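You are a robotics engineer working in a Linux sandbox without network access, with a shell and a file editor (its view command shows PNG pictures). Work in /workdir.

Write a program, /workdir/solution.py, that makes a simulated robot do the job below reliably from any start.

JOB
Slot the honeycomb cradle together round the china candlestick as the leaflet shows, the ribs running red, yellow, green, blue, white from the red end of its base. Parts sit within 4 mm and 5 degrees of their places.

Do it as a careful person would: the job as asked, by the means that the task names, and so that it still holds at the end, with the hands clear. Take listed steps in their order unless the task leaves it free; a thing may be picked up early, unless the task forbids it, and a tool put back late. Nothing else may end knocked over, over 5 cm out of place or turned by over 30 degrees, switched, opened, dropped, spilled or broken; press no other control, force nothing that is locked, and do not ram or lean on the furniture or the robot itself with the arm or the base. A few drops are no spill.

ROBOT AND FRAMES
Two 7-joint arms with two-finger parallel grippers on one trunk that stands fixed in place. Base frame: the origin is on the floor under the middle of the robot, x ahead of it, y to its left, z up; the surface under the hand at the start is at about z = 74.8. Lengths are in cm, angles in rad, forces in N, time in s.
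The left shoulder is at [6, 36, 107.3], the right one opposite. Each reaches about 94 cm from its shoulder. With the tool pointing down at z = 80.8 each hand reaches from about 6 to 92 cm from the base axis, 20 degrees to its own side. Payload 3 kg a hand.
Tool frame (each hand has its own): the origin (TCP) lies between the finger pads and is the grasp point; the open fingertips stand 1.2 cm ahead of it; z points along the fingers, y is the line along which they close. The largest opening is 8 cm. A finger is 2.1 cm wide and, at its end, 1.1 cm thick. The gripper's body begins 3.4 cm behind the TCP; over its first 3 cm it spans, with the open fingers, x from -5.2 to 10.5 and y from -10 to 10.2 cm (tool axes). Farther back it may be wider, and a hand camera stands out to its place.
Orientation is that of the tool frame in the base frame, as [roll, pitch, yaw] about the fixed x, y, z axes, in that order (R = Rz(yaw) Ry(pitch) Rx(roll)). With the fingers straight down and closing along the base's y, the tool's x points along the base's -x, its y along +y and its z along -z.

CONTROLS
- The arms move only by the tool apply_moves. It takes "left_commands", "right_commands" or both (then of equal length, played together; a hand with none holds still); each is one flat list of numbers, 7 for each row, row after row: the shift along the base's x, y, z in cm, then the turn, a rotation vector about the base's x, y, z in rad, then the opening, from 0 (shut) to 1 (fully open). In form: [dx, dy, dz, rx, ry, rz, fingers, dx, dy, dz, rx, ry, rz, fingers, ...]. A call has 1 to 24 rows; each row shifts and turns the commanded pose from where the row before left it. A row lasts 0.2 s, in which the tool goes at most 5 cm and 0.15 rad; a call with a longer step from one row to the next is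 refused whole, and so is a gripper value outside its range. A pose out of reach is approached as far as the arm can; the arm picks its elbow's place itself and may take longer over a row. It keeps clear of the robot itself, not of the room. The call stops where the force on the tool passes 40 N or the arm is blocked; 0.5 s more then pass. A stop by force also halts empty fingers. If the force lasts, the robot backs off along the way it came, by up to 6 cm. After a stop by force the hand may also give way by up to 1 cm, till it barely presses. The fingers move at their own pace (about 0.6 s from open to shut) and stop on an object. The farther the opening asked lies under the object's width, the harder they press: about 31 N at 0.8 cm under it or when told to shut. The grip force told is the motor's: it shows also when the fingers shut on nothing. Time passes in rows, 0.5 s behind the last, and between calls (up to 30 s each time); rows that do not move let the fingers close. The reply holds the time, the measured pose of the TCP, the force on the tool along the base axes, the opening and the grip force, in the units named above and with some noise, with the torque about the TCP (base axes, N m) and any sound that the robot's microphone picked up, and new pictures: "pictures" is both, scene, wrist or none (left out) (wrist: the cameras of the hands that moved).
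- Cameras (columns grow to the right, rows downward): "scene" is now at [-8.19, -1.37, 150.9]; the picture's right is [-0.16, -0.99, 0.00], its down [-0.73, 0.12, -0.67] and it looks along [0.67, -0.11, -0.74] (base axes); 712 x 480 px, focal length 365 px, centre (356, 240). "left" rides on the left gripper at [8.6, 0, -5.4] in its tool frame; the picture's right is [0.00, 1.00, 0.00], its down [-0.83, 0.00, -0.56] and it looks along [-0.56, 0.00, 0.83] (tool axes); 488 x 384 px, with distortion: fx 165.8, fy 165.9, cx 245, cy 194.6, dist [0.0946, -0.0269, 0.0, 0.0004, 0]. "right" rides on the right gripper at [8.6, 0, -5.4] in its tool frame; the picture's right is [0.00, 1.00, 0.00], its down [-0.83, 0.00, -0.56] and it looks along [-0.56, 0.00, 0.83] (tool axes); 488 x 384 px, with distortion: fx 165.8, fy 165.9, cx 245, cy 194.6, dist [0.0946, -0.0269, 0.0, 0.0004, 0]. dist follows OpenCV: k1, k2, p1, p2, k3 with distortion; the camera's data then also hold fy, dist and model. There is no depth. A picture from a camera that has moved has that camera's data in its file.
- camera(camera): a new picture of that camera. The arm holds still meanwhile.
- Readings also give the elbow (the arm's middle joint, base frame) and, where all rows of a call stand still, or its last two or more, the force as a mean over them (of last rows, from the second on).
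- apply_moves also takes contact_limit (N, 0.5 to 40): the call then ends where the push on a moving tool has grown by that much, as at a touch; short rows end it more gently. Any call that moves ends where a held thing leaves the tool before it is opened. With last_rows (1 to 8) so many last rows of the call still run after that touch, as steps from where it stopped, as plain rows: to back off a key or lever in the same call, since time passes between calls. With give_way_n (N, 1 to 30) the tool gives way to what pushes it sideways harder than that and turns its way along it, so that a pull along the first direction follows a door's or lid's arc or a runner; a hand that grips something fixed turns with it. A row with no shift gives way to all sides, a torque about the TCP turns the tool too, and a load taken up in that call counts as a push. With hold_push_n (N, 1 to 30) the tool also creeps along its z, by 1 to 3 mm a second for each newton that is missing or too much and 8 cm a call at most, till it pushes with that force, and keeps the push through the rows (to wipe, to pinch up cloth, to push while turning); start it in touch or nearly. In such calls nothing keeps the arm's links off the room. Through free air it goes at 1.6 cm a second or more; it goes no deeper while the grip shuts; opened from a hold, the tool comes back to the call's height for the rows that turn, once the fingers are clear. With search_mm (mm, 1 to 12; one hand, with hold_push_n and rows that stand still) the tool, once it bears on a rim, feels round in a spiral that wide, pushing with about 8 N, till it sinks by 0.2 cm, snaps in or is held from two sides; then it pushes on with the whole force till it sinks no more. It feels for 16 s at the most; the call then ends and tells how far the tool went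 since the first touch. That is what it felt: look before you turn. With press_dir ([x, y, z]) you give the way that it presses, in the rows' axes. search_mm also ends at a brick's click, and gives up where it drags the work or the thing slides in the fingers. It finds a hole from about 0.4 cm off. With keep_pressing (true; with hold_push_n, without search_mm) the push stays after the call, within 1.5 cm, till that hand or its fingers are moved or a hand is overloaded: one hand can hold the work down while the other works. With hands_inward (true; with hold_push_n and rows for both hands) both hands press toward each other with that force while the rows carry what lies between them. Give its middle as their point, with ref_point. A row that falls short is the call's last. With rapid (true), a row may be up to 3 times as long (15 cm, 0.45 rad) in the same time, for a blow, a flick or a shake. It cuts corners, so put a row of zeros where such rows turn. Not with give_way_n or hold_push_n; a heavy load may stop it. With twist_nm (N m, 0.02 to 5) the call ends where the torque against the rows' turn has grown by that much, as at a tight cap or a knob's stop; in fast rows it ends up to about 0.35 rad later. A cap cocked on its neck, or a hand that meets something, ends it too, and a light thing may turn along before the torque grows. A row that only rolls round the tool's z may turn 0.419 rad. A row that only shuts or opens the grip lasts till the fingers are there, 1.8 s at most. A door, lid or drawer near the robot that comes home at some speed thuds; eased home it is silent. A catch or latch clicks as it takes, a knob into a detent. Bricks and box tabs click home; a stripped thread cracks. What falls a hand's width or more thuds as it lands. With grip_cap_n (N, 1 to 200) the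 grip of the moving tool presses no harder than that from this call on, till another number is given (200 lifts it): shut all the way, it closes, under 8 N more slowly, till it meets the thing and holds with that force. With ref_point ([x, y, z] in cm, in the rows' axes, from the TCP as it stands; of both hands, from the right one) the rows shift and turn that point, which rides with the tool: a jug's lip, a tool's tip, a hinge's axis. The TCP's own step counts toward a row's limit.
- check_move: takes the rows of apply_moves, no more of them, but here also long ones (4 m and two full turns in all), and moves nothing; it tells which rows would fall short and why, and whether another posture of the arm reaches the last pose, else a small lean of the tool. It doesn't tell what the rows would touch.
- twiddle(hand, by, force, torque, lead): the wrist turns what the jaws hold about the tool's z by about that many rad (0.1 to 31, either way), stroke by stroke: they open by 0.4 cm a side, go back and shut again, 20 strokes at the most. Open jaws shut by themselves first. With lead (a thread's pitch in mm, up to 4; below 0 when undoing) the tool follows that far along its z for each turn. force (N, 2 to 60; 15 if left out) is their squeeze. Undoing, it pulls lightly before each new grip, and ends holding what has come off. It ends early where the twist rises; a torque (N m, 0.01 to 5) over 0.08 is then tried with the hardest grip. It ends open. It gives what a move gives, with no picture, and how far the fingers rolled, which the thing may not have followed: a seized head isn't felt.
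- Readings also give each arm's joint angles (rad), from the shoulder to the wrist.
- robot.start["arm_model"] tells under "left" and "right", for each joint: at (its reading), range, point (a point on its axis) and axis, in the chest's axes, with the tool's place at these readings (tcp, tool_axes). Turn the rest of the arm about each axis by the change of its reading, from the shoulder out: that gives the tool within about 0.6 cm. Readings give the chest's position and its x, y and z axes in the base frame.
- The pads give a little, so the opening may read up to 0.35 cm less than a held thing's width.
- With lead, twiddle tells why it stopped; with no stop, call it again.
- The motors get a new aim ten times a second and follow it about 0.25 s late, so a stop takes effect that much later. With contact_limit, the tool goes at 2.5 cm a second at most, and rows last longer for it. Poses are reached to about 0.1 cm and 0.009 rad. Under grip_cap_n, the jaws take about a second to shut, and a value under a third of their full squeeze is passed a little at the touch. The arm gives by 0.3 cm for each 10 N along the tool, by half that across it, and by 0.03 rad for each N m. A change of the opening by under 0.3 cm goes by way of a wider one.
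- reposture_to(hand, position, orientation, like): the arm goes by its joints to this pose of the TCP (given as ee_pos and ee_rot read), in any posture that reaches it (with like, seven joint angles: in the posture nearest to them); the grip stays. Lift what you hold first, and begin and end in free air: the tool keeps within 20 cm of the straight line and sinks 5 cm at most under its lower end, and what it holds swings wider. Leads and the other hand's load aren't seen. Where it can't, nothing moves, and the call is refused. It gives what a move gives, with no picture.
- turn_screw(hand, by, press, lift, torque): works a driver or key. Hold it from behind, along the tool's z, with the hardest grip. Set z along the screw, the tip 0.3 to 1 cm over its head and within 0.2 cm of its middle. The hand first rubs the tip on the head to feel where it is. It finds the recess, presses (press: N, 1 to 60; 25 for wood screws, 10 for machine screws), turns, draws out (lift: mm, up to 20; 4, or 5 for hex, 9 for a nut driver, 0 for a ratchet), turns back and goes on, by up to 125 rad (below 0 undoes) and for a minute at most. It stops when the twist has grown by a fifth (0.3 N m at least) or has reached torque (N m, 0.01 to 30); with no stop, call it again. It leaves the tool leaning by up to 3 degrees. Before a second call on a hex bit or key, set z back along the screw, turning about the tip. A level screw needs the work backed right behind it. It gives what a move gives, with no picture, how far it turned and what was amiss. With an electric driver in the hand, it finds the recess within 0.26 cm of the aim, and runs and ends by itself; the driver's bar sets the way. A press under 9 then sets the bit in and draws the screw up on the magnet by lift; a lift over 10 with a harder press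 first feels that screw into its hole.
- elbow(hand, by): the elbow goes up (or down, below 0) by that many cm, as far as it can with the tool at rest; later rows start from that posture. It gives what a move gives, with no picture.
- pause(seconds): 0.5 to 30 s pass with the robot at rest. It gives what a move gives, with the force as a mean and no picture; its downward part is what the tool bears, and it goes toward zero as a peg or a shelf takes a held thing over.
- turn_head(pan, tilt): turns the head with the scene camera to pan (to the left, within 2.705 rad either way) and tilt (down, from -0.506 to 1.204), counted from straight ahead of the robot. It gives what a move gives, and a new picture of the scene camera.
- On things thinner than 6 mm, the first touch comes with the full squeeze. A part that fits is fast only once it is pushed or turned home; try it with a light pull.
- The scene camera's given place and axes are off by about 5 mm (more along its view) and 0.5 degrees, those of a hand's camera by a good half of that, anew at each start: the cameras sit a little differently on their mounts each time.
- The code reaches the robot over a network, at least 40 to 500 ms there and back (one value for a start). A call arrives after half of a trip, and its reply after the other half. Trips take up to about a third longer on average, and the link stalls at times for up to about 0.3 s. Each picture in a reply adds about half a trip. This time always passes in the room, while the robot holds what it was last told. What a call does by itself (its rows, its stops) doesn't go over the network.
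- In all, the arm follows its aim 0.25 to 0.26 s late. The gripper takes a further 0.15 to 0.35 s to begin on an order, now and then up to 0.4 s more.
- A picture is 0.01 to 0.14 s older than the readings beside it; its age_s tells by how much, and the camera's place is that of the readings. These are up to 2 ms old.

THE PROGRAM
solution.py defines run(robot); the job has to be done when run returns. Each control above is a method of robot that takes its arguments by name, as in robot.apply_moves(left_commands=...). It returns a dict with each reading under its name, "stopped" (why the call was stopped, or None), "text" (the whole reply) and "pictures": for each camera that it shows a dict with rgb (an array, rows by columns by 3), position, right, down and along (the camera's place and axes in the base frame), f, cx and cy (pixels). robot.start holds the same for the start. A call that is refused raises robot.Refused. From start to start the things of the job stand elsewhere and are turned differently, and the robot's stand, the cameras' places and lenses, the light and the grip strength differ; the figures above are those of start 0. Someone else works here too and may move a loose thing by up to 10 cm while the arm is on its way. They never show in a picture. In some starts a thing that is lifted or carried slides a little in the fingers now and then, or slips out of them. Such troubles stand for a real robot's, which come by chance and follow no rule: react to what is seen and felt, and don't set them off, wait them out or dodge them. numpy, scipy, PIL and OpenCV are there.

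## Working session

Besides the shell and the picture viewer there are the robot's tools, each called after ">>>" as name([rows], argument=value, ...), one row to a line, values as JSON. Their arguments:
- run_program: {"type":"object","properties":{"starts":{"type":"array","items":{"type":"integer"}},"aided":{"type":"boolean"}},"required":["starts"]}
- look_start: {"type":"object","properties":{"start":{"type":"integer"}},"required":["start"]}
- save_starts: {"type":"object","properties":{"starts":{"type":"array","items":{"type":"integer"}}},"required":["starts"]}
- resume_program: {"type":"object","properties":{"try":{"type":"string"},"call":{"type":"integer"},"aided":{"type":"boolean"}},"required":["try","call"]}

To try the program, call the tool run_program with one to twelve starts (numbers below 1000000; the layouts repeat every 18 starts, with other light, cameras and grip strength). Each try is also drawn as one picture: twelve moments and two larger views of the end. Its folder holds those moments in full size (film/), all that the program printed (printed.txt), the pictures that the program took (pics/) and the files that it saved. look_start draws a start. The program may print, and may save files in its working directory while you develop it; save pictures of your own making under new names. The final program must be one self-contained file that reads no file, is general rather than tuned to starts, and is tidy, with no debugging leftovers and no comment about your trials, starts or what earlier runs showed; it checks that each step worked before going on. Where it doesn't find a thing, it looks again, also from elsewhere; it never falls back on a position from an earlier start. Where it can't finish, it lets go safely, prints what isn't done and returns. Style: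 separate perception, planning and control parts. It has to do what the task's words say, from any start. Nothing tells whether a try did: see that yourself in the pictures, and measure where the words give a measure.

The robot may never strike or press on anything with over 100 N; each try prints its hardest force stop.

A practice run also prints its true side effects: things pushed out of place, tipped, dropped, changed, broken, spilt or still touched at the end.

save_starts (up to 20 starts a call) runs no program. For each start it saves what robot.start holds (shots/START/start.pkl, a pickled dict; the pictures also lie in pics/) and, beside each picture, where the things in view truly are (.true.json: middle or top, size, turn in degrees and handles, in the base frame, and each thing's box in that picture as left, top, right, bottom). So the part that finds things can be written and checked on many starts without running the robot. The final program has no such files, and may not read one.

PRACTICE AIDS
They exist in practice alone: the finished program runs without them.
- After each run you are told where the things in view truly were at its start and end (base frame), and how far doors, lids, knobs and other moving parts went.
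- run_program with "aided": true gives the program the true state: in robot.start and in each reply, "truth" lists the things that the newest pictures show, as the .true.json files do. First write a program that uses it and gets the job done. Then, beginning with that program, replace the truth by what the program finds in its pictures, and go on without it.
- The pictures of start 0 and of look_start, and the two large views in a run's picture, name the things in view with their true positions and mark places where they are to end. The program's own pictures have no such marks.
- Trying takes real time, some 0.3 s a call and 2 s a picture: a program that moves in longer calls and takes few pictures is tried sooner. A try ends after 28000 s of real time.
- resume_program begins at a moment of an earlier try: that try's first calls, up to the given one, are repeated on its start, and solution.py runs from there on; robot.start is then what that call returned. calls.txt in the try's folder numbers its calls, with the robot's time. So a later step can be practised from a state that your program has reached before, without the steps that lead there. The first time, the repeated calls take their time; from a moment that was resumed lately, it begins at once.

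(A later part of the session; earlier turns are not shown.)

>>> run_program(starts=[93,99,101,102], aided=true)

```text
start 93: the program ran to its end; ended at 1693 s after 893 calls; force stops 2, the hardest at 62 N; side effects: none; picture: runs/027_start93/film.png
truly, at the start (base frame, cm): slotted side wall middle [75.5, 26.5, 79.4], turned -90.0 degrees; slotted top rail middle [74.5, 0.7, 75.8], turned 74.0 degrees; slotted side wall middle [78.6, 26.5, 79.4], turned -90.0 degrees; slotted top rail middle [60.9, 39.9, 75.8], turned -174.0 degrees; red-taped lower rib middle [56.5, 25.7, 77.3], turned 0.0 degrees; yellow-taped lower rib middle [56.5, 35.6, 77.3], turned 0.0 degrees; green-taped lower rib middle [56.5, 22.4, 77.3], turned 0.0 degrees; blue-taped lower rib middle [56.5, 32.3, 77.3], turned 0.0 degrees; white-taped lower rib middle [56.5, 29.0, 77.3], turned 0.0 degrees; red-taped upper rib middle [56.5, -24.7, 77.4], turned 0.0 degrees; yellow-taped upper rib middle [56.5, -34.6, 77.4], turned 0.0 degrees; green-taped upper rib middle [56.5, -28.0, 77.4], turned 0.0 degrees; blue-taped upper rib middle [56.5, -21.4, 77.4], turned 0.0 degrees; white-taped upper rib middle [56.5, -31.3, 77.4], turned 0.0 degrees; china candlestick middle [71.5, -26.7, 78.3], turned -9.0 degrees; cradle base middle [58.3, 0.5, 76.3], turned -90.0 degrees
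truly, at the end (base frame, cm): slotted side wall middle [53.4, 0.7, 80.9], turned -90.0 degrees; slotted top rail middle [55.6, 0.7, 86.1], turned 91.0 degrees; slotted side wall middle [63.4, 0.7, 80.9], turned -90.0 degrees; slotted top rail middle [61.2, 0.7, 86.1], turned -90.0 degrees; red-taped lower rib middle [58.4, 9.7, 78.8], turned 0.0 degrees; yellow-taped lower rib middle [58.4, 5.1, 78.8], turned 0.0 degrees; green-taped lower rib middle [58.4, 0.6, 78.8], turned 0.0 degrees; blue-taped lower rib middle [58.4, -3.9, 78.8], turned -180.0 degrees; white-taped lower rib middle [58.5, -8.3, 78.8], turned -180.0 degrees; red-taped upper rib middle [58.3, 9.7, 83.9], turned 0.0 degrees; yellow-taped upper rib middle [58.4, 5.2, 83.9], turned 0.0 degrees; green-taped upper rib middle [58.4, 0.7, 83.9], turned 0.0 degrees; blue-taped upper rib middle [58.4, -3.8, 83.9], turned 0.0 degrees; white-taped upper rib middle [58.5, -8.3, 83.9], turned 0.0 degrees; china candlestick middle [58.4, 0.5, 81.2], turned -178.0 degrees
[('deliver', 'top rail'), ('confirm', 'side wall'), ('correct', 'candlestick'), ('deliver', 'blue upper rib'), ('deliver', 'top rail'), ('pick_up', 'top rail')] ['The cradle stands round the candlestick.\n'] 893 calls 435 s cpu

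start 99: the program ran to its end; ended at 1513 s after 852 calls; force stops 0; side effects: none; picture: runs/027_start99/film.png
truly, at the start (base frame, cm): slotted side wall middle [85.5, 16.5, 79.4], turned -90.0 degrees; slotted top rail middle [79.3, 16.5, 76.6], turned -90.0 degrees; slotted side wall middle [88.6, 16.5, 79.4], turned -90.0 degrees; slotted top rail middle [82.4, 16.5, 76.6], turned -90.0 degrees; red-taped lower rib middle [66.5, 15.7, 77.3], turned 0.0 degrees; yellow-taped lower rib middle [66.5, 25.6, 77.3], turned 0.0 degrees; green-taped lower rib middle [66.5, 12.4, 77.3], turned 0.0 degrees; blue-taped lower rib middle [66.5, 22.3, 77.3], turned 0.0 degrees; white-taped lower rib middle [66.5, 19.0, 77.3], turned 0.0 degrees; red-taped upper rib middle [66.5, -34.7, 77.4], turned 0.0 degrees; yellow-taped upper rib middle [66.5, -44.6, 77.4], turned 0.0 degrees; green-taped upper rib middle [66.5, -38.0, 77.4], turned 0.0 degrees; blue-taped upper rib middle [66.5, -31.4, 77.4], turned 0.0 degrees; white-taped upper rib middle [66.5, -41.3, 77.4], turned 0.0 degrees; china candlestick middle [81.5, -36.7, 78.3], turned -9.0 degrees; cradle base middle [68.3, -9.5, 76.3], turned -90.0 degrees
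truly, at the end (base frame, cm): slotted side wall middle [63.4, -9.5, 80.9], turned -90.0 degrees; slotted top rail middle [79.3, 16.5, 76.6], turned -90.0 degrees; slotted side wall middle [73.4, -9.5, 80.9], turned -90.0 degrees; slotted top rail middle [82.4, 16.5, 76.6], turned -90.0 degrees; red-taped lower rib middle [68.4, -0.5, 78.8], turned 0.0 degrees; yellow-taped lower rib middle [68.4, -5.0, 78.8], turned 0.0 degrees; green-taped lower rib middle [68.4, -9.5, 78.8], turned 0.0 degrees; blue-taped lower rib middle [68.4, -14.0, 78.8], turned 0.0 degrees; white-taped lower rib middle [68.4, -18.5, 78.8], turned 0.0 degrees; red-taped upper rib middle [68.5, -0.5, 83.9], turned 0.0 degrees; yellow-taped upper rib middle [68.5, -5.0, 83.9], turned 0.0 degrees; green-taped upper rib middle [68.4, -9.5, 83.9], turned 0.0 degrees; blue-taped upper rib middle [67.1, -28.8, 75.8], turned 0.0 degrees; white-taped upper rib middle [66.5, -41.3, 77.4], turned 0.0 degrees; china candlestick middle [68.4, -9.7, 81.2], turned -2.0 degrees
[('deliver', 'side wall'), ('confirm', 'side wall'), ('lower', 'green lower rib'), ('deliver', 'green lower rib'), ('deliver', 'blue upper rib'), ('search', 'blue upper rib')] ['Stopped: the blue upper rib is not to be seen standing on the bench.  Not in place: blue upper rib, white upper rib, top rail, top rail\n'] 852 calls 356 s cpu

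start 101: the program ran to its end; ended at 1679 s after 918 calls; force stops 0; side effects: none; picture: runs/027_start101/film.png
truly, at the start (base frame, cm): slotted side wall middle [60.6, 26.5, 79.4], turned -90.0 degrees; slotted top rail middle [54.4, 26.5, 76.6], turned -90.0 degrees; slotted side wall middle [63.7, 26.5, 79.4], turned -90.0 degrees; slotted top rail middle [77.9, 22.5, 75.8], turned 91.0 degrees; red-taped lower rib middle [41.5, 25.7, 77.3], turned 0.0 degrees; yellow-taped lower rib middle [41.5, 35.6, 77.3], turned 0.0 degrees; green-taped lower rib middle [41.5, 22.4, 77.3], turned 0.0 degrees; blue-taped lower rib middle [41.5, 32.3, 77.3], turned 0.0 degrees; white-taped lower rib middle [41.5, 29.0, 77.3], turned 0.0 degrees; red-taped upper rib middle [41.5, -24.7, 77.4], turned 0.0 degrees; yellow-taped upper rib middle [41.5, -34.6, 77.4], turned 0.0 degrees; green-taped upper rib middle [41.5, -28.0, 77.4], turned 0.0 degrees; blue-taped upper rib middle [41.5, -21.4, 77.4], turned 0.0 degrees; white-taped upper rib middle [41.5, -31.3, 77.4], turned 0.0 degrees; china candlestick middle [56.5, -26.7, 78.3], turned -9.0 degrees; leaflet middle [75.4, -16.8, 87.3], turned -84.0 degrees
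truly, at the end (base frame, cm): slotted side wall middle [38.3, 0.5, 80.9], turned -90.0 degrees; slotted top rail middle [40.5, 0.5, 86.1], turned -90.0 degrees; slotted side wall middle [48.3, 0.5, 80.9], turned -90.0 degrees; slotted top rail middle [46.1, 0.6, 86.1], turned 90.0 degrees; red-taped lower rib middle [43.3, 9.6, 78.8], turned 0.0 degrees; yellow-taped lower rib middle [43.3, 5.1, 78.8], turned 0.0 degrees; green-taped lower rib middle [43.3, 0.6, 78.8], turned 0.0 degrees; blue-taped lower rib middle [43.3, -4.0, 78.8], turned 0.0 degrees; white-taped lower rib middle [43.4, -8.5, 78.8], turned 0.0 degrees; red-taped upper rib middle [43.4, 9.5, 83.9], turned 0.0 degrees; yellow-taped upper rib middle [43.4, 5.0, 83.9], turned 0.0 degrees; green-taped upper rib middle [43.4, 0.5, 83.9], turned 0.0 degrees; blue-taped upper rib middle [43.3, -4.0, 83.9], turned 0.0 degrees; white-taped upper rib middle [43.3, -8.5, 83.9], turned 0.0 degrees; china candlestick middle [43.3, 0.3, 81.2], turned -2.0 degrees
[('deliver', 'yellow lower rib'), ('correct', 'candlestick'), ('correct', 'candlestick'), ('deliver', 'blue upper rib')] ['The cradle stands round the candlestick.\n'] 918 calls 472 s cpu

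start 102: the program ran to its end; ended at 1358 s after 753 calls; force stops 0; side effects: none; picture: runs/027_start102/film.png
truly, at the start (base frame, cm): slotted side wall middle [85.6, 16.5, 79.4], turned -90.0 degrees; slotted top rail middle [79.4, 16.5, 76.6], turned -90.0 degrees; slotted side wall middle [88.7, 16.5, 79.4], turned -90.0 degrees; slotted top rail middle [82.5, 16.5, 76.6], turned -90.0 degrees; red-taped lower rib middle [66.5, 15.7, 77.3], turned 0.0 degrees; yellow-taped lower rib middle [66.5, 25.6, 77.3], turned 0.0 degrees; green-taped lower rib middle [66.5, 12.4, 77.3], turned 0.0 degrees; blue-taped lower rib middle [66.5, 22.3, 77.3], turned 0.0 degrees; white-taped lower rib middle [66.5, 19.0, 77.3], turned 0.0 degrees; red-taped upper rib middle [66.5, -34.7, 77.4], turned 0.0 degrees; yellow-taped upper rib middle [66.5, -44.6, 77.4], turned 0.0 degrees; green-taped upper rib middle [66.5, -38.0, 77.4], turned 0.0 degrees; blue-taped upper rib middle [66.5, -31.4, 77.4], turned 0.0 degrees; white-taped upper rib middle [66.5, -41.3, 77.4], turned 0.0 degrees; china candlestick middle [81.5, -36.7, 78.3], turned -9.0 degrees; cradle base middle [68.3, -9.5, 76.3], turned -90.0 degrees
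truly, at the end (base frame, cm): slotted side wall middle [63.3, -9.4, 80.9], turned -90.0 degrees; slotted top rail middle [65.6, -9.4, 86.1], turned -90.0 degrees; slotted side wall middle [73.4, -9.5, 80.9], turned -90.0 degrees; slotted top rail middle [71.2, -9.5, 86.1], turned -90.0 degrees; red-taped lower rib middle [68.3, -0.5, 78.8], turned 0.0 degrees; yellow-taped lower rib middle [68.4, -5.0, 78.8], turned 0.0 degrees; green-taped lower rib middle [68.3, -9.5, 78.8], turned 0.0 degrees; blue-taped lower rib middle [68.4, -14.0, 78.8], turned 0.0 degrees; white-taped lower rib middle [68.3, -18.5, 78.8], turned 0.0 degrees; red-taped upper rib middle [68.4, -0.4, 83.9], turned 0.0 degrees; yellow-taped upper rib middle [68.4, -5.0, 83.9], turned 0.0 degrees; green-taped upper rib middle [68.4, -9.4, 83.9], turned 0.0 degrees; blue-taped upper rib middle [68.4, -14.0, 83.9], turned 0.0 degrees; white-taped upper rib middle [68.4, -18.4, 83.9], turned 0.0 degrees; china candlestick middle [68.4, -9.7, 81.2], turned -2.0 degrees
[('confirm', 'side wall'), ('deliver', 'side wall'), ('correct', 'candlestick')] ['The cradle stands round the candlestick.\n'] 753 calls 314 s cpu
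```

```bash
cd /workdir; for s in 93 99 101 102; do echo == $s; grep -n "PROVOKE\|FAILED\|Stopped\|RESULT.*!!!" runs/027_start$s/dev.txt | cut -c1-110 | tr '\n' ';'; echo; done; grep -n -i "passed\|40 N\|blocked" runs/027_start93/dev.txt | cut -c1-400
```

```text
== 93
63:   PROVOKED top rail 31 True;79:   FAILED deliver;132:   FAILED confirm;172:   PROVOKED red lower rib 26 True;206:   PROVOKED yellow lower rib 30 True;269:   PROVOKED green lower rib 24 True;306:   PROVOKED blue lower rib 30 True;365:   PROVOKED white lower rib 33 True;569:   PROVOKED blue upper rib 34 True;586:   FAILED deliver;679:   PROVOKED top rail 30 True;701:   FAILED deliver;715:   FAILED pick_up;
== 99
86:   PROVOKED side wall 30 True;101:   FAILED deliver;107:   FAILED confirm;151:   PROVOKED red lower rib 32 True;208:   PROVOKED yellow lower rib 29 True;266:   PROVOKED green lower rib 33 True;332:   FAILED lower;342:   FAILED deliver;385:   PROVOKED blue lower rib 25 True;430:   PROVOKED white lower rib 27 True;566:   PROVOKED blue upper rib 34 True;587:   FAILED deliver;664:Stopped: the blue upper rib is not to be seen standing on the bench.  Not in place: blue upper rib, white ;
== 101
111:   PROVOKED red lower rib 34 True;204:   PROVOKED yellow lower rib 24 True;219:   FAILED deliver;327:   PROVOKED green lower rib 35 True;418:   PROVOKED blue lower rib 35 True;468:   PROVOKED white lower rib 27 True;657:   PROVOKED blue upper rib 33 True;674:   FAILED deliver;
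== 102
77:   FAILED confirm;94:   PROVOKED side wall 32 True;109:   FAILED deliver;154:   PROVOKED red lower rib 33 True;214:   PROVOKED yellow lower rib 24 True;266:   PROVOKED green lower rib 33 True;324:   PROVOKED blue lower rib 25 True;375:   PROVOKED white lower rib 35 True;534:   PROVOKED blue upper rib 28 True;
687:  #829 1551.9 l put_back n16 [60.95, 35.34, 102.91] F [0.7, -5.6, -0.5] [0.1, 0.03, -0.22] w 0.9 42.2 q [-1.6 -0.7  1.5  2.2  0.8  1.  -0.6] stops so far: 1, the hardest at 62 N stopped in row 16 (left hand): the force on the tool passed its limit at 62 N (the readings are from after the stop); the commanded pose is now the measured one
688:  #831 1558.4 l put_back n22 [60.21, 38.41, 96.65] F [0.2, -0.7, -0.5] [0.03, 0.01, 0.02] w 0.9 41.8 q [-1.7 -0.7  1.6  2.3  1.   0.9 -0.6] stops so far: 2, the hardest at 62 N stopped in row 22 (left hand): the force on the tool passed its limit at 40 N (the readings are from after the stop); the commanded pose is now the measured one
```

```bash
cd /workdir && n=$(grep -n "fit \['blue upper" runs/027_start99/dev.txt | cut -d: -f1); sed -n "$n,+45p" runs/027_start99/dev.txt | sed 's/ q \[[^]]*\]//' | cut -c1-220
```

```text
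===== fit ['blue upper rib']
   plan right at [-7.25  0.    4.95] z [ 0.  0. -1.] yaw 0 0 lean [ 0.08 -9.95] [ 0.44 -0.08] cost 7.5 stretch 45.1 50.7 bend 0.41 0.66
  #655 1187.8 r look_closely n16 [71.04, -30.11, 84.37] F [1.05, 0.37, 0.0] [-0.03, 0.02, 0.03] w 7.97 0.0 
  #658 1190.0 r look_closely n5 [70.97, -38.05, 84.69] F [0.23, -0.9, 0.36] [0.01, -0.01, 0.0] w 7.97 0.0 
   remeasure 0.21 0
   prepared blue upper rib true off [-0.02 -0.03  0.1 ] yaw 0.0 -0.1 tilt 0 
  #661 1194.3 r pick_up n9 [59.35, -32.44, 83.37] F [-0.4, -0.2, 0.4] [-0.01, -0.03, -0.02] w 3.6 0.1 
  #662 1195.5 r pick_up n3 [59.24, -32.15, 83.33] F [-0.08, 0.21, -0.14] [-0.01, 0.02, -0.01] w 3.6 0.1 
  #663 1196.9 r pick_up n4 [59.35, -32.09, 83.44] F [-0.23, 0.07, -0.2] [-0.03, -0.01, -0.01] w 3.6 0.0 
   still 0.14
  #666 1200.7 r pick_up n10 [59.27, -32.11, 79.67] F [0.2, -0.1, 0.0] [-0.01, 0.01, 0.03] w 3.6 0.1 
  #667 1202.5 r pick_up n3 [59.27, -32.11, 79.68] F [-0.01, -0.03, 0.14] [0.03, 0.02, 0.01] w 0.92 44.2 
  #668 1204.4 r pick_up n6 [59.24, -32.35, 82.08] F [-0.4, -0.9, -0.8] [-0.01, 0.02, -0.04] w 0.92 43.9 
  #669 1207.3 r deliver n7 [59.19, -32.38, 98.24] F [-0.2, -0.7, 0.0] [0.01, 0.02, -0.03] w 0.92 43.7 
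  #670 1211.0 r deliver n15 [46.1, -7.16, 106.2] F [-1.0, 0.6, -0.4] [-0.03, 0.01, 0.0] w 0.92 44.4 
  #671 1216.2 l deliver n16 [46.17, 6.19, 108.3] F [0.2, -0.1, -0.2] [0.0, 0.01, -0.02] w 0.0 33.8 
  #672 1219.0 l deliver n11 [45.85, 4.96, 99.95] F [0.8, 0.8, 3.4] [-0.04, 0.0, 0.01] w 0.0 34.4 
   PROVOKED blue upper rib 34 True
  #673 1220.2 l deliver n3 [46.11, 12.05, 103.77] F [0.5, -0.7, -0.5] [0.0, 0.01, 0.0] w 0.0 34.0 
  #675 1224.8 l park n15 [36.74, 39.87, 116.84] F [-0.62, 0.32, 0.25] [-0.01, -0.03, 0.04] w 7.97 0.1 
  #676 1228.5 r deliver n15 [59.33, -32.36, 98.11] F [-0.3, -0.7, 0.3] [-0.01, 0.01, 0.02] w 0.91 43.7 
  #678 1231.9 r deliver n9 [61.05, -14.03, 98.48] F [0.8, 0.0, -0.3] [-0.02, 0.01, 0.0] w 0.91 44.0 
  #679 1234.9 r deliver n13 [61.12, -14.04, 93.4] F [0.4, -0.2, 1.7] [-0.05, -0.12, -0.01] w 0.91 44.2 stopped in row 10 (right hand): the force on the tool changed by as much as was asked; the commanded pose now lies on
  #680 1236.0 r deliver n4 [61.1, -14.03, 93.41] F [-0.6, -0.1, 0.5] [0.06, -0.09, -0.02] w 0.91 43.8 stopped in row 2 (right hand): the force on the tool changed by as much as was asked; the commanded pose now lies on t
  #682 1240.2 r put_back n13 [64.7, -31.35, 98.48] F [-0.3, 0.4, -0.8] [0.02, -0.03, -0.01] w 0.91 44.1 
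  #683 1245.1 r put_back n21 [64.72, -31.29, 90.58] F [-0.8, -0.1, 0.1] [0.01, 0.01, 0.02] w 0.91 44.0 
  #684 1247.3 r put_back n8 [64.77, -31.41, 88.2] F [-0.2, 0.4, 0.6] [0.0, 0.04, 0.02] w 0.91 44.1 
  #685 1250.1 r put_back n11 [62.49, -31.28, 85.88] F [0.3, 0.2, 4.8] [0.02, -0.49, -0.01] w 0.92 44.1 
  #686 1253.0 r put_back n11 [60.54, -31.41, 82.81] F [-0.4, 0.5, 2.1] [-0.06, -0.34, -0.05] w 0.92 44.0 
  #687 1254.5 r put_back n11 [60.17, -31.34, 82.0] F [-0.1, -1.2, 3.1] [0.33, -0.16, -0.02] w 0.92 43.6 stopped in row 5 (right hand): the force on the tool changed by as much as was asked; the commanded pose now lies on
  #689 1257.7 r put_back n8 [64.87, -33.92, 96.29] F [0.5, 0.3, -0.2] [0.0, 0.02, 0.0] w 0.92 44.1 
  #690 1261.5 r put_back n16 [64.71, -34.05, 90.52] F [0.1, -0.2, 0.9] [0.01, -0.01, 0.0] w 0.92 44.1 
  #691 1263.8 r put_back n8 [64.78, -33.48, 88.12] F [-0.9, 0.4, -0.2] [0.02, 0.02, -0.03] w 0.92 43.5 
  #692 1266.6 r put_back n11 [62.36, -33.11, 85.45] F [0.1, -0.2, 1.0] [-0.01, 0.0, -0.01] w 0.92 44.3 
  #693 1269.2 r put_back n10 [60.62, -32.79, 82.85] F [-0.2, 0.0, 1.8] [-0.02, -0.22, -0.03] w 0.92 44.4 
  #694 1271.3 r put_back n11 [59.77, -32.37, 80.85] F [-0.7, 0.2, 1.1] [0.0, -0.14, -0.03] w 0.92 44.1 stopped in row 7 (right hand): the force on the tool changed by as much as was asked; the commanded pose now lies on 
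  #695 1273.0 r let_go n3 [59.88, -32.39, 80.76] F [-0.22, 0.21, 0.94] [-0.01, 0.0, 0.0] w 1.82 0.1 
  #696 1274.8 r let_go n6 [59.84, -32.48, 87.45] F [-0.5, -0.5, 0.4] [-0.04, 0.02, 0.02] w 1.82 0.0 
   FAILED deliver
   check right hand would fall short: row 7, 8, 9 (row 7: joint 3, 7 at its end (1 is at the shoulder); short by 2.5 cm and 0.017 rad; another posture of the arm reaches
   plan right at [-7.25  0.    4.95] z [ 0.  0. -1.] yaw 0 0 lean [-0.02 -9.95] [ 0.44 -0.08] cost 7.6 stretch 45.1 50.7 bend 0.41 0.66
  #700 1284.5 r look_closely n9 [71.28, -30.02, 84.74] F [-0.12, 0.79, 0.31] [-0.01, 0.01, 0.01] w 7.98 0.0 
  #703 1286.7 r look_closely n5 [71.11, -38.26, 84.39] F [0.0, -0.43, 0.22] [-0.03, -0.01, 0.02] w 7.98 0.0 
   remeasure 0.05 0
===== search ['blue upper rib']
  #706 1290.0 r search n6 [63.57, -41.44, 90.11] F [-1.02, -0.6, 0.4] [-0.03, -0.01, -0.03] w 7.98 0.0 
```

```bash
cd /workdir && sed -n '660,720p' runs/027_start93/dev.txt | cut -c1-260; echo; sed -n '60,80p' runs/027_start93/dev.txt | cut -c1-200
```

```text
===== fit ['top rail']
   check left hand would fall short: row 7 (row 7: joint 3, 7 at its end (1 is at the shoulder); short by 1.1 cm and 0.017 rad; another posture of the arm reaches the la
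   check left hand would fall short: row 7 (row 7: joint 3, 7 at its end (1 is at the shoulder); short by 1.0 cm and 0.0 rad; another posture of the arm reaches the last
   plan left at [-5.5  0.   3.5] z [ 0.17  0.   -0.98] yaw 5 -90 lean [-0.23 -0.02] [ 0.32 -0.05] cost 7.6 stretch 38.9 52.5 bend 0.03 0.62
  #801 1490.0 l look_closely n24 [65.81, 31.98, 82.26] F [-0.2, -0.7, -0.2] [-0.03, -0.01, 0.01] w 8.02 0.0 q [-2.3 -1.1  2.2  1.4  0.6  1.6 -0.7] 
  #804 1492.2 l look_closely n4 [65.41, 31.59, 82.38] F [-0.1, -0.1, -0.3] [0.0, 0.0, 0.01] w 8.02 0.1 q [-2.3 -1.1  2.2  1.4  0.6  1.6 -0.7] 
   remeasure 0.29 0
   prepared top rail true off [-0.08 -0.03  0.15] yaw -174.0 5.7 tilt 0 
  #807 1498.0 l pick_up n19 [55.51, 39.65, 80.1] F [0.0, 0.3, -0.4] [-0.02, 0.01, 0.0] w 1.88 0.1 q [-2.1 -0.7  2.2  2.4  1.4  0.5 -0.9] 
  #808 1499.3 l pick_up n3 [55.65, 39.29, 80.35] F [0.29, -0.3, -0.33] [-0.04, 0.0, 0.01] w 1.88 0.1 q [-2.1 -0.7  2.1  2.4  1.4  0.5 -0.9] 
  #809 1500.8 l pick_up n4 [55.3, 39.36, 80.36] F [-0.27, 0.12, 0.05] [0.01, -0.01, -0.02] w 1.88 0.2 q [-2.1 -0.7  2.1  2.4  1.3  0.5 -0.9] 
   still 0.24
  #812 1504.7 l pick_up n8 [55.5, 39.33, 77.43] F [-0.4, -0.2, 0.3] [0.02, -0.03, -0.01] w 1.88 0.0 q [-2.1 -0.8  2.2  2.3  1.5  0.5 -1. ] 
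  #813 1506.4 l pick_up n3 [55.51, 39.33, 77.44] F [0.37, -0.06, 0.05] [-0.01, 0.01, 0.03] w 0.9 41.8 q [-2.1 -0.8  2.2  2.3  1.5  0.5 -1. ] 
  #814 1508.3 l pick_up n6 [55.48, 39.32, 79.82] F [0.3, -0.6, 0.4] [-0.01, 0.02, 0.02] w 0.9 42.1 q [-2.1 -0.7  2.2  2.4  1.4  0.5 -0.9] 
  #815 1512.5 l deliver n9 [55.48, 39.41, 103.31] F [0.6, 0.7, 0.2] [-0.01, 0.02, 0.0] w 0.9 41.8 q [-1.4 -0.7  1.3  2.4  0.8  1.  -0.5] 
  #816 1516.0 l deliver n14 [45.8, 5.47, 105.98] F [-0.3, 0.2, 0.3] [-0.03, 0.02, 0.01] w 0.9 42.0 q [-0.7 -0.5  1.2  2.3  0.7  1.1 -1.5] 
  #817 1520.8 r deliver n16 [45.53, -9.87, 108.28] F [1.5, -0.8, -0.4] [-0.04, 0.0, 0.0] w 0.0 21.6 q [ 0.6 -0.3 -0.1  2.5  0.5  0.9 -1.4] 
  #818 1524.6 r deliver n11 [46.3, -8.59, 99.57] F [-0.6, 0.3, 3.4] [0.06, 0.01, -0.01] w 0.0 21.2 q [ 1.3 -0.2 -0.8  2.5  0.4  0.6 -1.4] 
   PROVOKED top rail 30 True
  #819 1526.1 r deliver n3 [46.01, -15.7, 103.15] F [-0.3, 0.4, 0.1] [-0.01, -0.01, 0.02] w 0.0 21.5 q [ 1.1 -0.4 -0.7  2.6  0.2  0.7 -1.3] 
  #821 1530.6 r park n15 [36.83, -43.34, 117.15] F [0.0, -0.48, 0.32] [0.01, 0.0, 0.02] w 7.99 0.0 q [ 0.1 -0.8 -0.3  2.5 -0.2  1.4 -0. ] 
  #822 1534.1 l deliver n14 [55.81, 39.51, 103.24] F [-0.6, 0.0, 0.0] [0.0, 0.01, -0.01] w 0.9 41.7 q [-1.4 -0.6  1.3  2.4  0.8  0.9 -0.5] 
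  #824 1541.1 l deliver n24 [59.58, 8.14, 101.03] F [-1.1, 0.6, -0.5] [0.02, -0.02, -0.02] w 0.9 41.6 q [-1.6 -0.5  1.9  2.   0.7  1.1 -1.6] 
  #825 1542.2 l deliver n2 [61.05, 6.14, 100.04] F [0.4, -1.0, 0.1] [0.02, -0.05, 0.03] w 0.9 42.2 q [-1.7 -0.6  2.   1.9  0.8  1.1 -1.6] 
  #826 1544.9 l deliver n16 [61.16, 5.88, 96.11] F [0.3, 0.0, 0.2] [-0.14, -0.01, -0.03] w 0.9 41.8 q [-1.7 -0.6  2.1  1.9  0.8  1.  -1.6] stopped in row 9 (left hand): the force on the tool changed by as much as was asked; the commanded pose now lies on the r
  #827 1546.1 l deliver n10 [61.16, 5.91, 96.03] F [0.1, 0.4, 0.5] [-0.04, 0.0, -0.02] w 0.9 41.1 q [-1.7 -0.6  2.1  1.9  0.8  1.  -1.6] stopped in row 2 (left hand): the force on the tool changed by as much as was asked; the commanded pose now lies on the row
  #829 1551.9 l put_back n16 [60.95, 35.34, 102.91] F [0.7, -5.6, -0.5] [0.1, 0.03, -0.22] w 0.9 42.2 q [-1.6 -0.7  1.5  2.2  0.8  1.  -0.6] stops so far: 1, the hardest at 62 N stopped in row 16 (left hand): the force on the tool passed its limit at 62 N (the
  #831 1558.4 l put_back n22 [60.21, 38.41, 96.65] F [0.2, -0.7, -0.5] [0.03, 0.01, 0.02] w 0.9 41.8 q [-1.7 -0.7  1.6  2.3  1.   0.9 -0.6] stops so far: 2, the hardest at 62 N stopped in row 22 (left hand): the force on the tool passed its limit at 40 N (the 
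  #833 1560.8 l put_back n3 [58.43, 39.62, 96.18] F [0.6, -0.8, 0.6] [-0.01, -0.01, 0.03] w 0.9 42.0 q [-1.7 -0.7  1.6  2.3  1.   0.8 -0.6] stops so far: 2, the hardest at 62 N
  #834 1566.3 l put_back n24 [58.56, 39.6, 87.68] F [0.0, 0.1, 0.1] [0.03, 0.03, 0.03] w 0.9 41.8 q [-1.9 -0.7  1.9  2.3  1.1  0.7 -0.7] stops so far: 2, the hardest at 62 N
  #835 1568.9 l put_back n9 [58.47, 39.74, 85.71] F [0.1, 0.2, -0.4] [0.0, -0.03, 0.02] w 0.9 42.1 q [-2.  -0.7  2.   2.3  1.2  0.7 -0.8] stops so far: 2, the hardest at 62 N stopped in row 9 (left hand): the force on the tool changed by as much as was asked; 
  #836 1570.4 l put_back n11 [58.3, 39.7, 85.32] F [0.6, 0.4, -0.5] [0.03, 0.03, -0.05] w 0.9 42.1 q [-2.  -0.7  2.   2.3  1.2  0.6 -0.8] stops so far: 2, the hardest at 62 N stopped in row 4 (left hand): the force on the tool changed by as much as was asked; 
  #838 1573.3 l put_back n6 [58.55, 39.64, 96.23] F [-0.9, -0.2, -0.3] [-0.02, -0.01, 0.0] w 0.9 41.8 q [-1.7 -0.7  1.6  2.3  0.9  0.8 -0.6] stops so far: 2, the hardest at 62 N
  #839 1578.8 l put_back n24 [58.62, 39.61, 87.63] F [0.1, -0.7, -0.3] [-0.01, -0.02, 0.05] w 0.9 41.6 q [-1.9 -0.7  1.9  2.3  1.1  0.7 -0.7] stops so far: 2, the hardest at 62 N
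  #840 1581.2 l put_back n8 [58.58, 39.69, 85.25] F [-0.5, 1.1, 2.8] [0.0, -0.29, 0.01] w 0.9 41.9 q [-2.  -0.7  2.   2.3  1.2  0.6 -0.8] stops so far: 2, the hardest at 62 N
  #841 1583.8 l put_back n10 [57.21, 39.47, 82.49] F [-0.9, 0.2, 4.4] [0.04, -0.5, 0.03] w 0.9 42.2 q [-2.  -0.7  2.1  2.3  1.3  0.6 -0.8] stops so far: 2, the hardest at 62 N
  #842 1586.3 l put_back n9 [56.19, 39.51, 80.02] F [-1.8, 0.3, 4.9] [0.03, -0.55, 0.05] w 0.9 42.0 q [-2.1 -0.8  2.1  2.3  1.4  0.6 -0.9] stops so far: 2, the hardest at 62 N
  #843 1589.3 l put_back n9 [55.59, 39.29, 77.52] F [-0.5, -1.7, 1.2] [-0.04, -0.21, -0.06] w 0.9 42.3 q [-2.1 -0.8  2.2  2.3  1.5  0.6 -1. ] stops so far: 2, the hardest at 62 N stopped in row 9 (left hand): the force on the tool changed by as much as was ask
  #844 1591.0 l let_go n3 [55.5, 39.3, 77.47] F [-0.15, -0.07, 0.41] [-0.01, 0.02, 0.01] w 1.81 0.2 q [-2.1 -0.8  2.2  2.3  1.4  0.6 -0.9] stops so far: 2, the hardest at 62 N
  #845 1592.7 l let_go n5 [55.31, 39.16, 82.21] F [0.2, 0.8, 0.9] [0.01, 0.03, 0.03] w 1.81 0.0 q [-2.  -0.7  2.1  2.4  1.3  0.6 -0.8] stops so far: 2, the hardest at 62 N
   FAILED deliver
   plan left at [-5.5  0.   3.5] z [ 0.17  0.   -0.98] yaw -174 -90 lean [0. 0.] [ 0.32 -0.05] cost 7.2 stretch 39.0 62.3 bend 0.04 1.03
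  #848 1605.0 l look_closely n24 [51.6, 24.44, 87.63] F [-0.5, 0.3, -0.5] [-0.03, -0.07, 0.03] w 8.02 0.0 q [-1.5 -0.5  1.9  2.5  0.4  0.5 -1.9] stops so far: 2, the hardest at 62 N
  #849 1606.9 l look_closely n6 [59.46, 29.88, 82.2] F [0.4, 0.3, 0.2] [0.02, 0.02, -0.02] w 8.02 0.1 q [-1.8 -0.9  2.1  2.3  0.4  0.4 -1.8] stops so far: 2, the hardest at 62 N
  #852 1609.2 l look_closely n4 [58.38, 29.83, 82.07] F [0.5, -0.3, 0.1] [0.01, 0.01, -0.01] w 8.02 0.0 q [-1.7 -0.9  2.1  2.3  0.4  0.4 -1.9] stops so far: 2, the hardest at 62 N
   remeasure 0.29 0
   prepared top rail true off [-0.11  0.01  0.23] yaw -174.0 5.9 tilt 0 
  #855 1613.9 l pick_up n14 [55.62, 39.65, 80.17] F [0.2, -0.1, -0.3] [-0.03, -0.01, -0.03] w 1.78 0.0 q [-2.7 -0.4  2.8  2.4  0.7  0.2 -3.7] stops so far: 2, the hardest at 62 N
  #856 1615.2 l pick_up n3 [55.66, 39.2, 80.2] F [0.07, -0.21, -0.21] [-0.01, 0.03, -0.03] w 1.78 0.0 q [-2.7 -0.4  2.8  2.4  0.7  0.2 -3.7] stops so far: 2, the hardest at 62 N
  #857 1616.5 l pick_up n3 [55.64, 39.29, 80.19] F [0.04, 0.03, -0.31] [0.0, 0.01, 0.01] w 1.78 0.1 q [-2.7 -0.4  2.8  2.4  0.7  0.2 -3.7] stops so far: 2, the hardest at 62 N
   check left hand would fall short: row 1 (row 1: joint 3, 7 at its end (1 is at the shoulder); short by 0.8 cm and 0.017 rad; another posture of the arm reaches the la
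  #859 1620.5 l pick_up n5 [55.67, 39.24, 85.17] F [-1.0, 0.3, 0.0] [0.01, 0.03, 0.05] w 1.78 0.0 q [-2.5 -0.3  2.5  2.5  0.5  0.3 -3.5] stops so far: 2, the hardest at 62 N
  #861 1626.9 l park n24 [56.4, 12.56, 116.98] F [0.0, 0.0, 0.4] [-0.02, 0.0, 0.01] w 7.98 0.0 q [-1.8 -0.   2.3  1.8 -0.   1.4 -0.8] stops so far: 2, the hardest at 62 N
  #862 1631.6 l park n20 [36.76, 44.7, 117.01] F [-0.34, 0.39, 0.04] [-0.01, -0.06, 0.03] w 7.98 0.0 q [-2.4  1.1  2.5  2.5 -0.6  1.6  0.3] stops so far: 2, the hardest at 62 N
   FAILED pick_up
   plan left at [-5.5  0.   3.5] z [ 0.17  0.   -0.98] yaw -174 -90 lean [0. 0.] [ 0.32 -0.05] cost 7.2 stretch 39.1 62.3 bend 0.04 1.03
  #865 1642.2 l look_closely n18 [59.63, 29.7, 82.09] F [0.5, -0.3, -0.3] [-0.01, -0.02, 0.01] w 7.98 0.0 q [-0.7  0.7  1.   2.2 -1.5  1.2 -0.7] stops so far: 2, the hardest at 62 N
  #868 1644.6 l look_closely n4 [58.55, 29.73, 82.07] F [0.1, -0.5, -0.2] [-0.02, -0.01, -0.01] w 7.98 0.0 q [-0.7  0.7  1.   2.2 -1.5  1.2 -0.7] stops so far: 2, the hardest at 62 N
   remeasure 0.28 0
   prepared top rail true off [-0.09  0.01  0.27] yaw -174.0 5.9 tilt 0 

  #89 143.4 l deliver n1 [47.72, 5.34, 105.98] F [0.05, 0.03, -0.39] [0.01, 0.0, 0.02] w 0.88 42.1 q [ 0.4 -0.1  0.2  2.2  0.2  1.   1.7] 
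  #90 146.8 r deliver n14 [42.95, -9.58, 108.87] F [0.0, -0.7, -0.2] [-0.01, -0.01, 0.02] w 0.0 32.3 q [ 0.4 -0.5  0.2  2.6  0.5  0.7 -1. ] 
  #91 149.7 r deliver n11 [42.9, -8.34, 100.28] F [0.6, 0.8, 5.4] [0.08, -0.01, -0.06] w 0.0 32.4 q [ 0.4 -0.3  0.2  2.7  0.7  0.5 -1.2] 
   PROVOKED top rail 31 True
  #92 151.0 r deliver n3 [40.64, -14.94, 103.86] F [0.3, -0.6, -0.3] [-0.02, -0.02, 0.01] w 0.0 32.7 q [ 0.4 -0.5  0.1  2.8  0.6  0.7 -1.2] 
  #94 155.2 r park n13 [37.01, -43.37, 116.77] F [-0.65, -0.39, 0.33] [0.03, -0.02, 0.02] w 8.0 0.0 q [-0.4 -0.8  0.1  2.5  0.1  1.4 -0.3] 
  #95 161.0 l deliver n24 [71.96, -3.84, 100.02] F [-0.1, 0.4, 0.3] [0.03, 0.0, -0.01] w 0.92 41.8 q [ 0.4  0.9  0.3  0.9 -0.4  1.5 -1.1] 
  #96 162.1 l deliver n2 [73.02, -4.61, 96.13] F [0.0, 0.3, -0.8] [-0.01, 0.0, 0.0] w 0.92 41.6 q [ 0.5  1.   0.3  0.7 -0.4  1.4 -1.2] 
  #98 166.9 l deliver n15 [46.1, 19.87, 96.48] F [1.0, 0.4, -0.4] [-0.01, 0.04, -0.01] w 0.92 42.3 q [ 0.1 -0.2  0.3  2.5 -0.1  0.8 -1.1] 
  #99 173.1 l deliver n24 [45.88, 20.28, 83.75] F [0.6, -0.8, 0.1] [0.02, -0.01, 0.01] w 0.92 42.0 q [ 0.1  0.2  0.3  2.6 -0.4  0.5 -0.8] stopped in row 23 (left hand): the force on the tool changed b
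  #100 174.3 l deliver n8 [45.89, 20.21, 83.65] F [-0.5, 0.8, 0.3] [0.01, -0.02, 0.01] w 0.92 41.8 q [ 0.1  0.2  0.3  2.6 -0.4  0.5 -0.8] stopped in row 2 (left hand): the force on the tool changed by
  #102 180.3 l put_back n21 [74.27, 0.17, 96.02] F [0.2, -0.1, 0.4] [0.01, 0.01, 0.0] w 0.92 41.5 q [ 0.3  0.9  0.3  0.9 -0.4  1.4 -1.2] 
  #103 184.8 l put_back n19 [74.31, -0.56, 89.77] F [-0.1, -1.7, 4.7] [0.63, -0.2, -0.04] w 0.88 42.2 q [ 0.4  1.   0.3  1.  -0.5  1.3 -1.1] 
  #104 187.5 l put_back n10 [74.22, -0.03, 86.42] F [-0.4, 0.6, -0.5] [0.01, 0.02, 0.01] w 0.88 42.1 q [ 0.3  1.   0.3  1.  -0.5  1.2 -1.1] 
  #105 190.4 l put_back n11 [73.67, -2.1, 83.63] F [0.5, 0.0, 0.4] [0.01, -0.01, 0.04] w 0.88 42.6 q [ 0.4  1.1  0.3  0.9 -0.5  1.2 -1.1] 
  #106 193.5 l put_back n12 [73.24, -3.72, 80.17] F [0.2, -0.4, -0.3] [-0.01, 0.0, 0.01] w 0.88 42.3 q [ 0.4  1.2  0.3  0.8 -0.5  1.2 -1.1] 
  #107 196.6 l put_back n12 [73.13, -4.51, 76.92] F [-0.8, 0.7, 5.9] [0.47, -0.07, 0.05] w 0.88 41.8 q [ 0.5  1.3  0.3  0.7 -0.5  1.2 -1.1] 
  #108 198.7 l let_go n3 [73.13, -4.5, 76.92] F [0.1, -0.14, 0.13] [0.03, 0.01, -0.01] w 1.81 0.0 q [ 0.5  1.3  0.3  0.7 -0.5  1.2 -1.1] 
  #109 200.4 l let_go n5 [73.19, -4.47, 81.11] F [0.2, -0.5, 0.1] [0.0, -0.03, 0.0] w 1.81 0.1 q [ 0.4  1.2  0.3  0.8 -0.5  1.2 -1.1] 
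   FAILED deliver
   plan left at [-5.5  0.   2.8] z [ 0.17  0.   -0.98] yaw -106 -90 lean [0. 0.] [0. 0.] cost 6.2 stretch 71.3 36.9 bend 1.15 0.29
```

```bash
cd /workdir && for a in "93 569 586" "99 86 101" "99 332 342" "101 204 219" "101 657 674" "102 94 109"; do set -- $a; echo "== $a"; sed -n "$2,$3p" runs/027_start$1/dev.txt | grep "put_back\|let_go" | sed 's/ q \[[^]]*\]//' | cut -c1-130; done
```

```text
== 93 569 586
  #694 1291.1 l put_back n10 [54.48, -21.62, 100.09] F [0.0, 0.2, 0.5] [-0.01, 0.0, -0.01] w 0.93 41.9 
  #695 1296.6 l put_back n24 [54.41, -21.14, 90.93] F [-0.2, 0.0, 0.2] [0.03, 0.05, 0.0] w 0.93 41.8 
  #696 1297.9 l put_back n3 [54.37, -21.27, 90.41] F [0.4, 0.4, 0.8] [0.03, -0.03, 0.01] w 0.93 41.9 
  #697 1300.3 l put_back n9 [54.51, -21.44, 87.74] F [-0.2, 0.4, 0.7] [-0.01, 0.01, 0.01] w 0.93 42.2 
  #698 1303.2 l put_back n11 [52.23, -21.49, 85.41] F [-0.2, 0.6, 4.0] [0.07, -0.47, 0.01] w 0.93 41.9 
  #699 1306.2 l put_back n11 [50.34, -21.35, 82.14] F [-1.2, -1.2, 4.4] [-0.02, -0.44, -0.1] w 0.93 42.3 
  #700 1309.0 l put_back n11 [49.29, -21.36, 79.1] F [-0.6, -0.9, 6.7] [0.04, -0.42, -0.01] w 0.93 41.7 
  #701 1311.1 l let_go n3 [49.28, -21.35, 79.1] F [-0.03, -0.01, -0.02] [0.01, 0.01, 0.03] w 1.82 0.0 
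  #702 1313.0 l let_go n6 [49.3, -21.32, 85.25] F [0.8, -0.9, 0.3] [0.02, 0.06, 0.01] w 1.82 0.1 
== 99 86 101
  #129 226.8 l put_back n11 [84.77, 14.97, 100.2] F [-0.2, -0.2, -0.7] [0.04, 0.03, 0.02] w 0.91 43.9 
  #130 229.9 l put_back n12 [85.0, 14.79, 96.35] F [0.5, -0.1, 1.4] [0.02, -0.05, 0.01] w 0.91 44.2 
  #131 232.3 l put_back n9 [85.29, 14.86, 93.71] F [-0.3, 1.0, -0.7] [0.05, -0.01, 0.0] w 0.91 44.2 
  #132 235.7 l put_back n14 [85.88, 18.36, 90.79] F [0.0, -1.5, 3.0] [-0.65, -0.02, -0.06] w 0.91 44.1 
  #133 239.2 l put_back n14 [86.51, 21.31, 87.05] F [-0.1, 0.9, 4.5] [-0.68, -0.12, 0.05] w 0.9 43.9 
  #134 241.9 l put_back n14 [87.16, 22.6, 84.27] F [0.8, 0.6, 0.9] [0.02, -0.05, 0.01] w 0.9 43.3 stopped in row 11 (left hand): t
  #135 243.6 l let_go n3 [87.16, 22.57, 84.45] F [-0.2, 0.25, -0.02] [-0.02, -0.03, -0.01] w 1.79 0.1 
  #136 245.0 l let_go n4 [87.14, 22.59, 88.39] F [-0.4, -0.6, 0.3] [0.01, 0.0, -0.01] w 1.79 0.1 
== 99 332 342
  #395 708.2 l put_back n15 [64.29, 12.34, 98.44] F [0.2, 0.7, -0.2] [0.01, 0.01, 0.03] w 0.93 43.6 
  #396 713.4 l put_back n23 [64.28, 12.33, 90.14] F [1.2, 0.3, -1.1] [0.05, 0.0, -0.03] w 0.93 44.0 
  #397 715.6 l put_back n8 [64.23, 12.48, 87.68] F [0.2, -0.6, 0.5] [-0.02, -0.01, -0.01] w 0.93 44.5 
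  #398 718.5 l put_back n11 [62.09, 12.35, 85.08] F [1.0, 0.6, 0.5] [-0.01, -0.04, -0.02] w 0.93 44.3 
  #399 721.1 l put_back n10 [60.45, 12.39, 82.48] F [0.4, -0.3, 4.2] [0.0, -0.58, 0.03] w 0.93 43.8 
  #400 724.2 l put_back n12 [59.32, 12.34, 78.85] F [0.0, 0.3, 6.0] [0.04, -0.52, 0.02] w 0.93 44.3 
  #401 726.2 l let_go n3 [59.29, 12.33, 78.85] F [0.18, -0.09, -0.12] [-0.04, -0.01, 0.01] w 1.81 0.0 
  #402 728.6 l let_go n9 [59.19, 12.46, 90.25] F [0.7, -0.7, 0.2] [0.0, 0.03, 0.02] w 1.81 0.1 
== 101 204 219
  #258 465.6 l put_back n9 [42.01, 35.79, 93.1] F [-0.3, 0.4, 0.1] [-0.01, 0.01, -0.04] w 0.94 28.1 
  #259 468.9 l put_back n13 [42.26, 35.48, 88.81] F [-0.4, 0.2, 0.2] [0.0, 0.02, 0.01] w 0.94 27.7 
  #260 471.2 l put_back n8 [42.05, 35.54, 86.35] F [-0.2, 0.1, -0.5] [0.01, -0.01, -0.04] w 0.94 27.8 
  #261 473.7 l put_back n9 [40.07, 35.57, 84.23] F [-0.2, 0.4, -0.7] [-0.02, 0.01, 0.02] w 0.94 28.1 
  #262 476.2 l put_back n9 [38.51, 35.6, 82.08] F [-2.4, -0.6, 5.3] [-0.03, -0.33, -0.02] w 0.94 27.5 
  #263 478.9 l put_back n10 [37.38, 35.59, 79.37] F [0.3, -0.5, 4.6] [-0.05, -0.27, 0.03] w 0.96 27.9 
  #264 481.0 l let_go n3 [37.36, 35.55, 79.41] F [-0.71, 0.18, 2.04] [-0.07, 0.02, -0.03] w 1.88 0.1 
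  #265 483.5 l let_go n9 [37.17, 35.54, 90.82] F [0.2, -1.1, 0.5] [0.0, -0.04, -0.02] w 1.85 0.0 
== 101 657 674
  #779 1412.3 l put_back n10 [39.24, -21.53, 100.16] F [-0.7, 0.1, 0.1] [0.02, 0.01, 0.0] w 0.93 27.5 
  #780 1417.8 l put_back n24 [39.57, -21.37, 90.79] F [0.5, -0.6, 0.3] [-0.01, 0.0, 0.03] w 0.93 27.3 
  #781 1419.2 l put_back n3 [39.57, -21.48, 90.08] F [0.3, -0.2, -0.4] [-0.06, -0.03, 0.0] w 0.93 27.5 
  #782 1421.5 l put_back n8 [39.5, -21.39, 87.73] F [-0.3, 0.4, -0.1] [-0.01, 0.0, 0.03] w 0.93 27.9 
  #783 1424.4 l put_back n11 [37.08, -21.53, 85.23] F [-0.3, 0.3, 3.1] [-0.02, -0.34, 0.07] w 0.93 28.0 
  #784 1427.4 l put_back n11 [35.4, -21.46, 82.19] F [-2.3, -0.3, 3.5] [-0.02, -0.28, -0.01] w 0.93 28.1 
  #785 1430.3 l put_back n11 [34.47, -21.45, 79.0] F [0.9, 1.1, 9.7] [0.11, -0.23, 0.06] w 0.93 28.3 
  #786 1432.2 l let_go n3 [34.44, -21.45, 79.01] F [-0.14, 0.1, 0.26] [-0.03, 0.02, -0.01] w 1.85 0.1 
  #787 1434.1 l let_go n6 [34.42, -21.36, 85.18] F [-0.5, 0.7, 0.3] [-0.02, 0.02, 0.01] w 1.85 0.0 
== 102 94 109
  #138 243.5 l put_back n12 [85.11, 15.0, 100.46] F [0.2, -0.9, 0.2] [0.05, 0.05, -0.01] w 0.95 23.1 
  #139 246.8 l put_back n13 [84.58, 14.59, 96.21] F [0.5, 0.1, 0.2] [0.05, 0.01, 0.01] w 0.95 23.0 
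  #140 249.0 l put_back n8 [85.11, 14.76, 93.62] F [-0.4, 0.1, 0.0] [0.01, 0.0, -0.02] w 0.95 23.0 
  #141 252.5 l put_back n14 [85.89, 18.46, 90.84] F [-0.8, -0.5, 2.2] [-0.33, 0.04, -0.13] w 0.95 23.0 
  #142 255.9 l put_back n14 [86.54, 21.22, 86.96] F [-0.8, 0.9, 3.0] [-0.32, 0.05, -0.05] w 0.94 23.2 
  #143 259.4 l put_back n14 [87.31, 23.16, 82.95] F [-1.6, 0.1, 3.5] [-0.34, 0.07, -0.08] w 0.93 23.2 
  #144 261.4 l let_go n3 [87.3, 23.18, 82.94] F [0.06, 0.05, -0.05] [0.02, -0.02, 0.02] w 1.81 0.0 
  #145 262.9 l let_go n4 [87.44, 23.14, 86.56] F [0.9, 0.7, 0.0] [-0.01, -0.01, 0.01] w 1.81 0.0 
```

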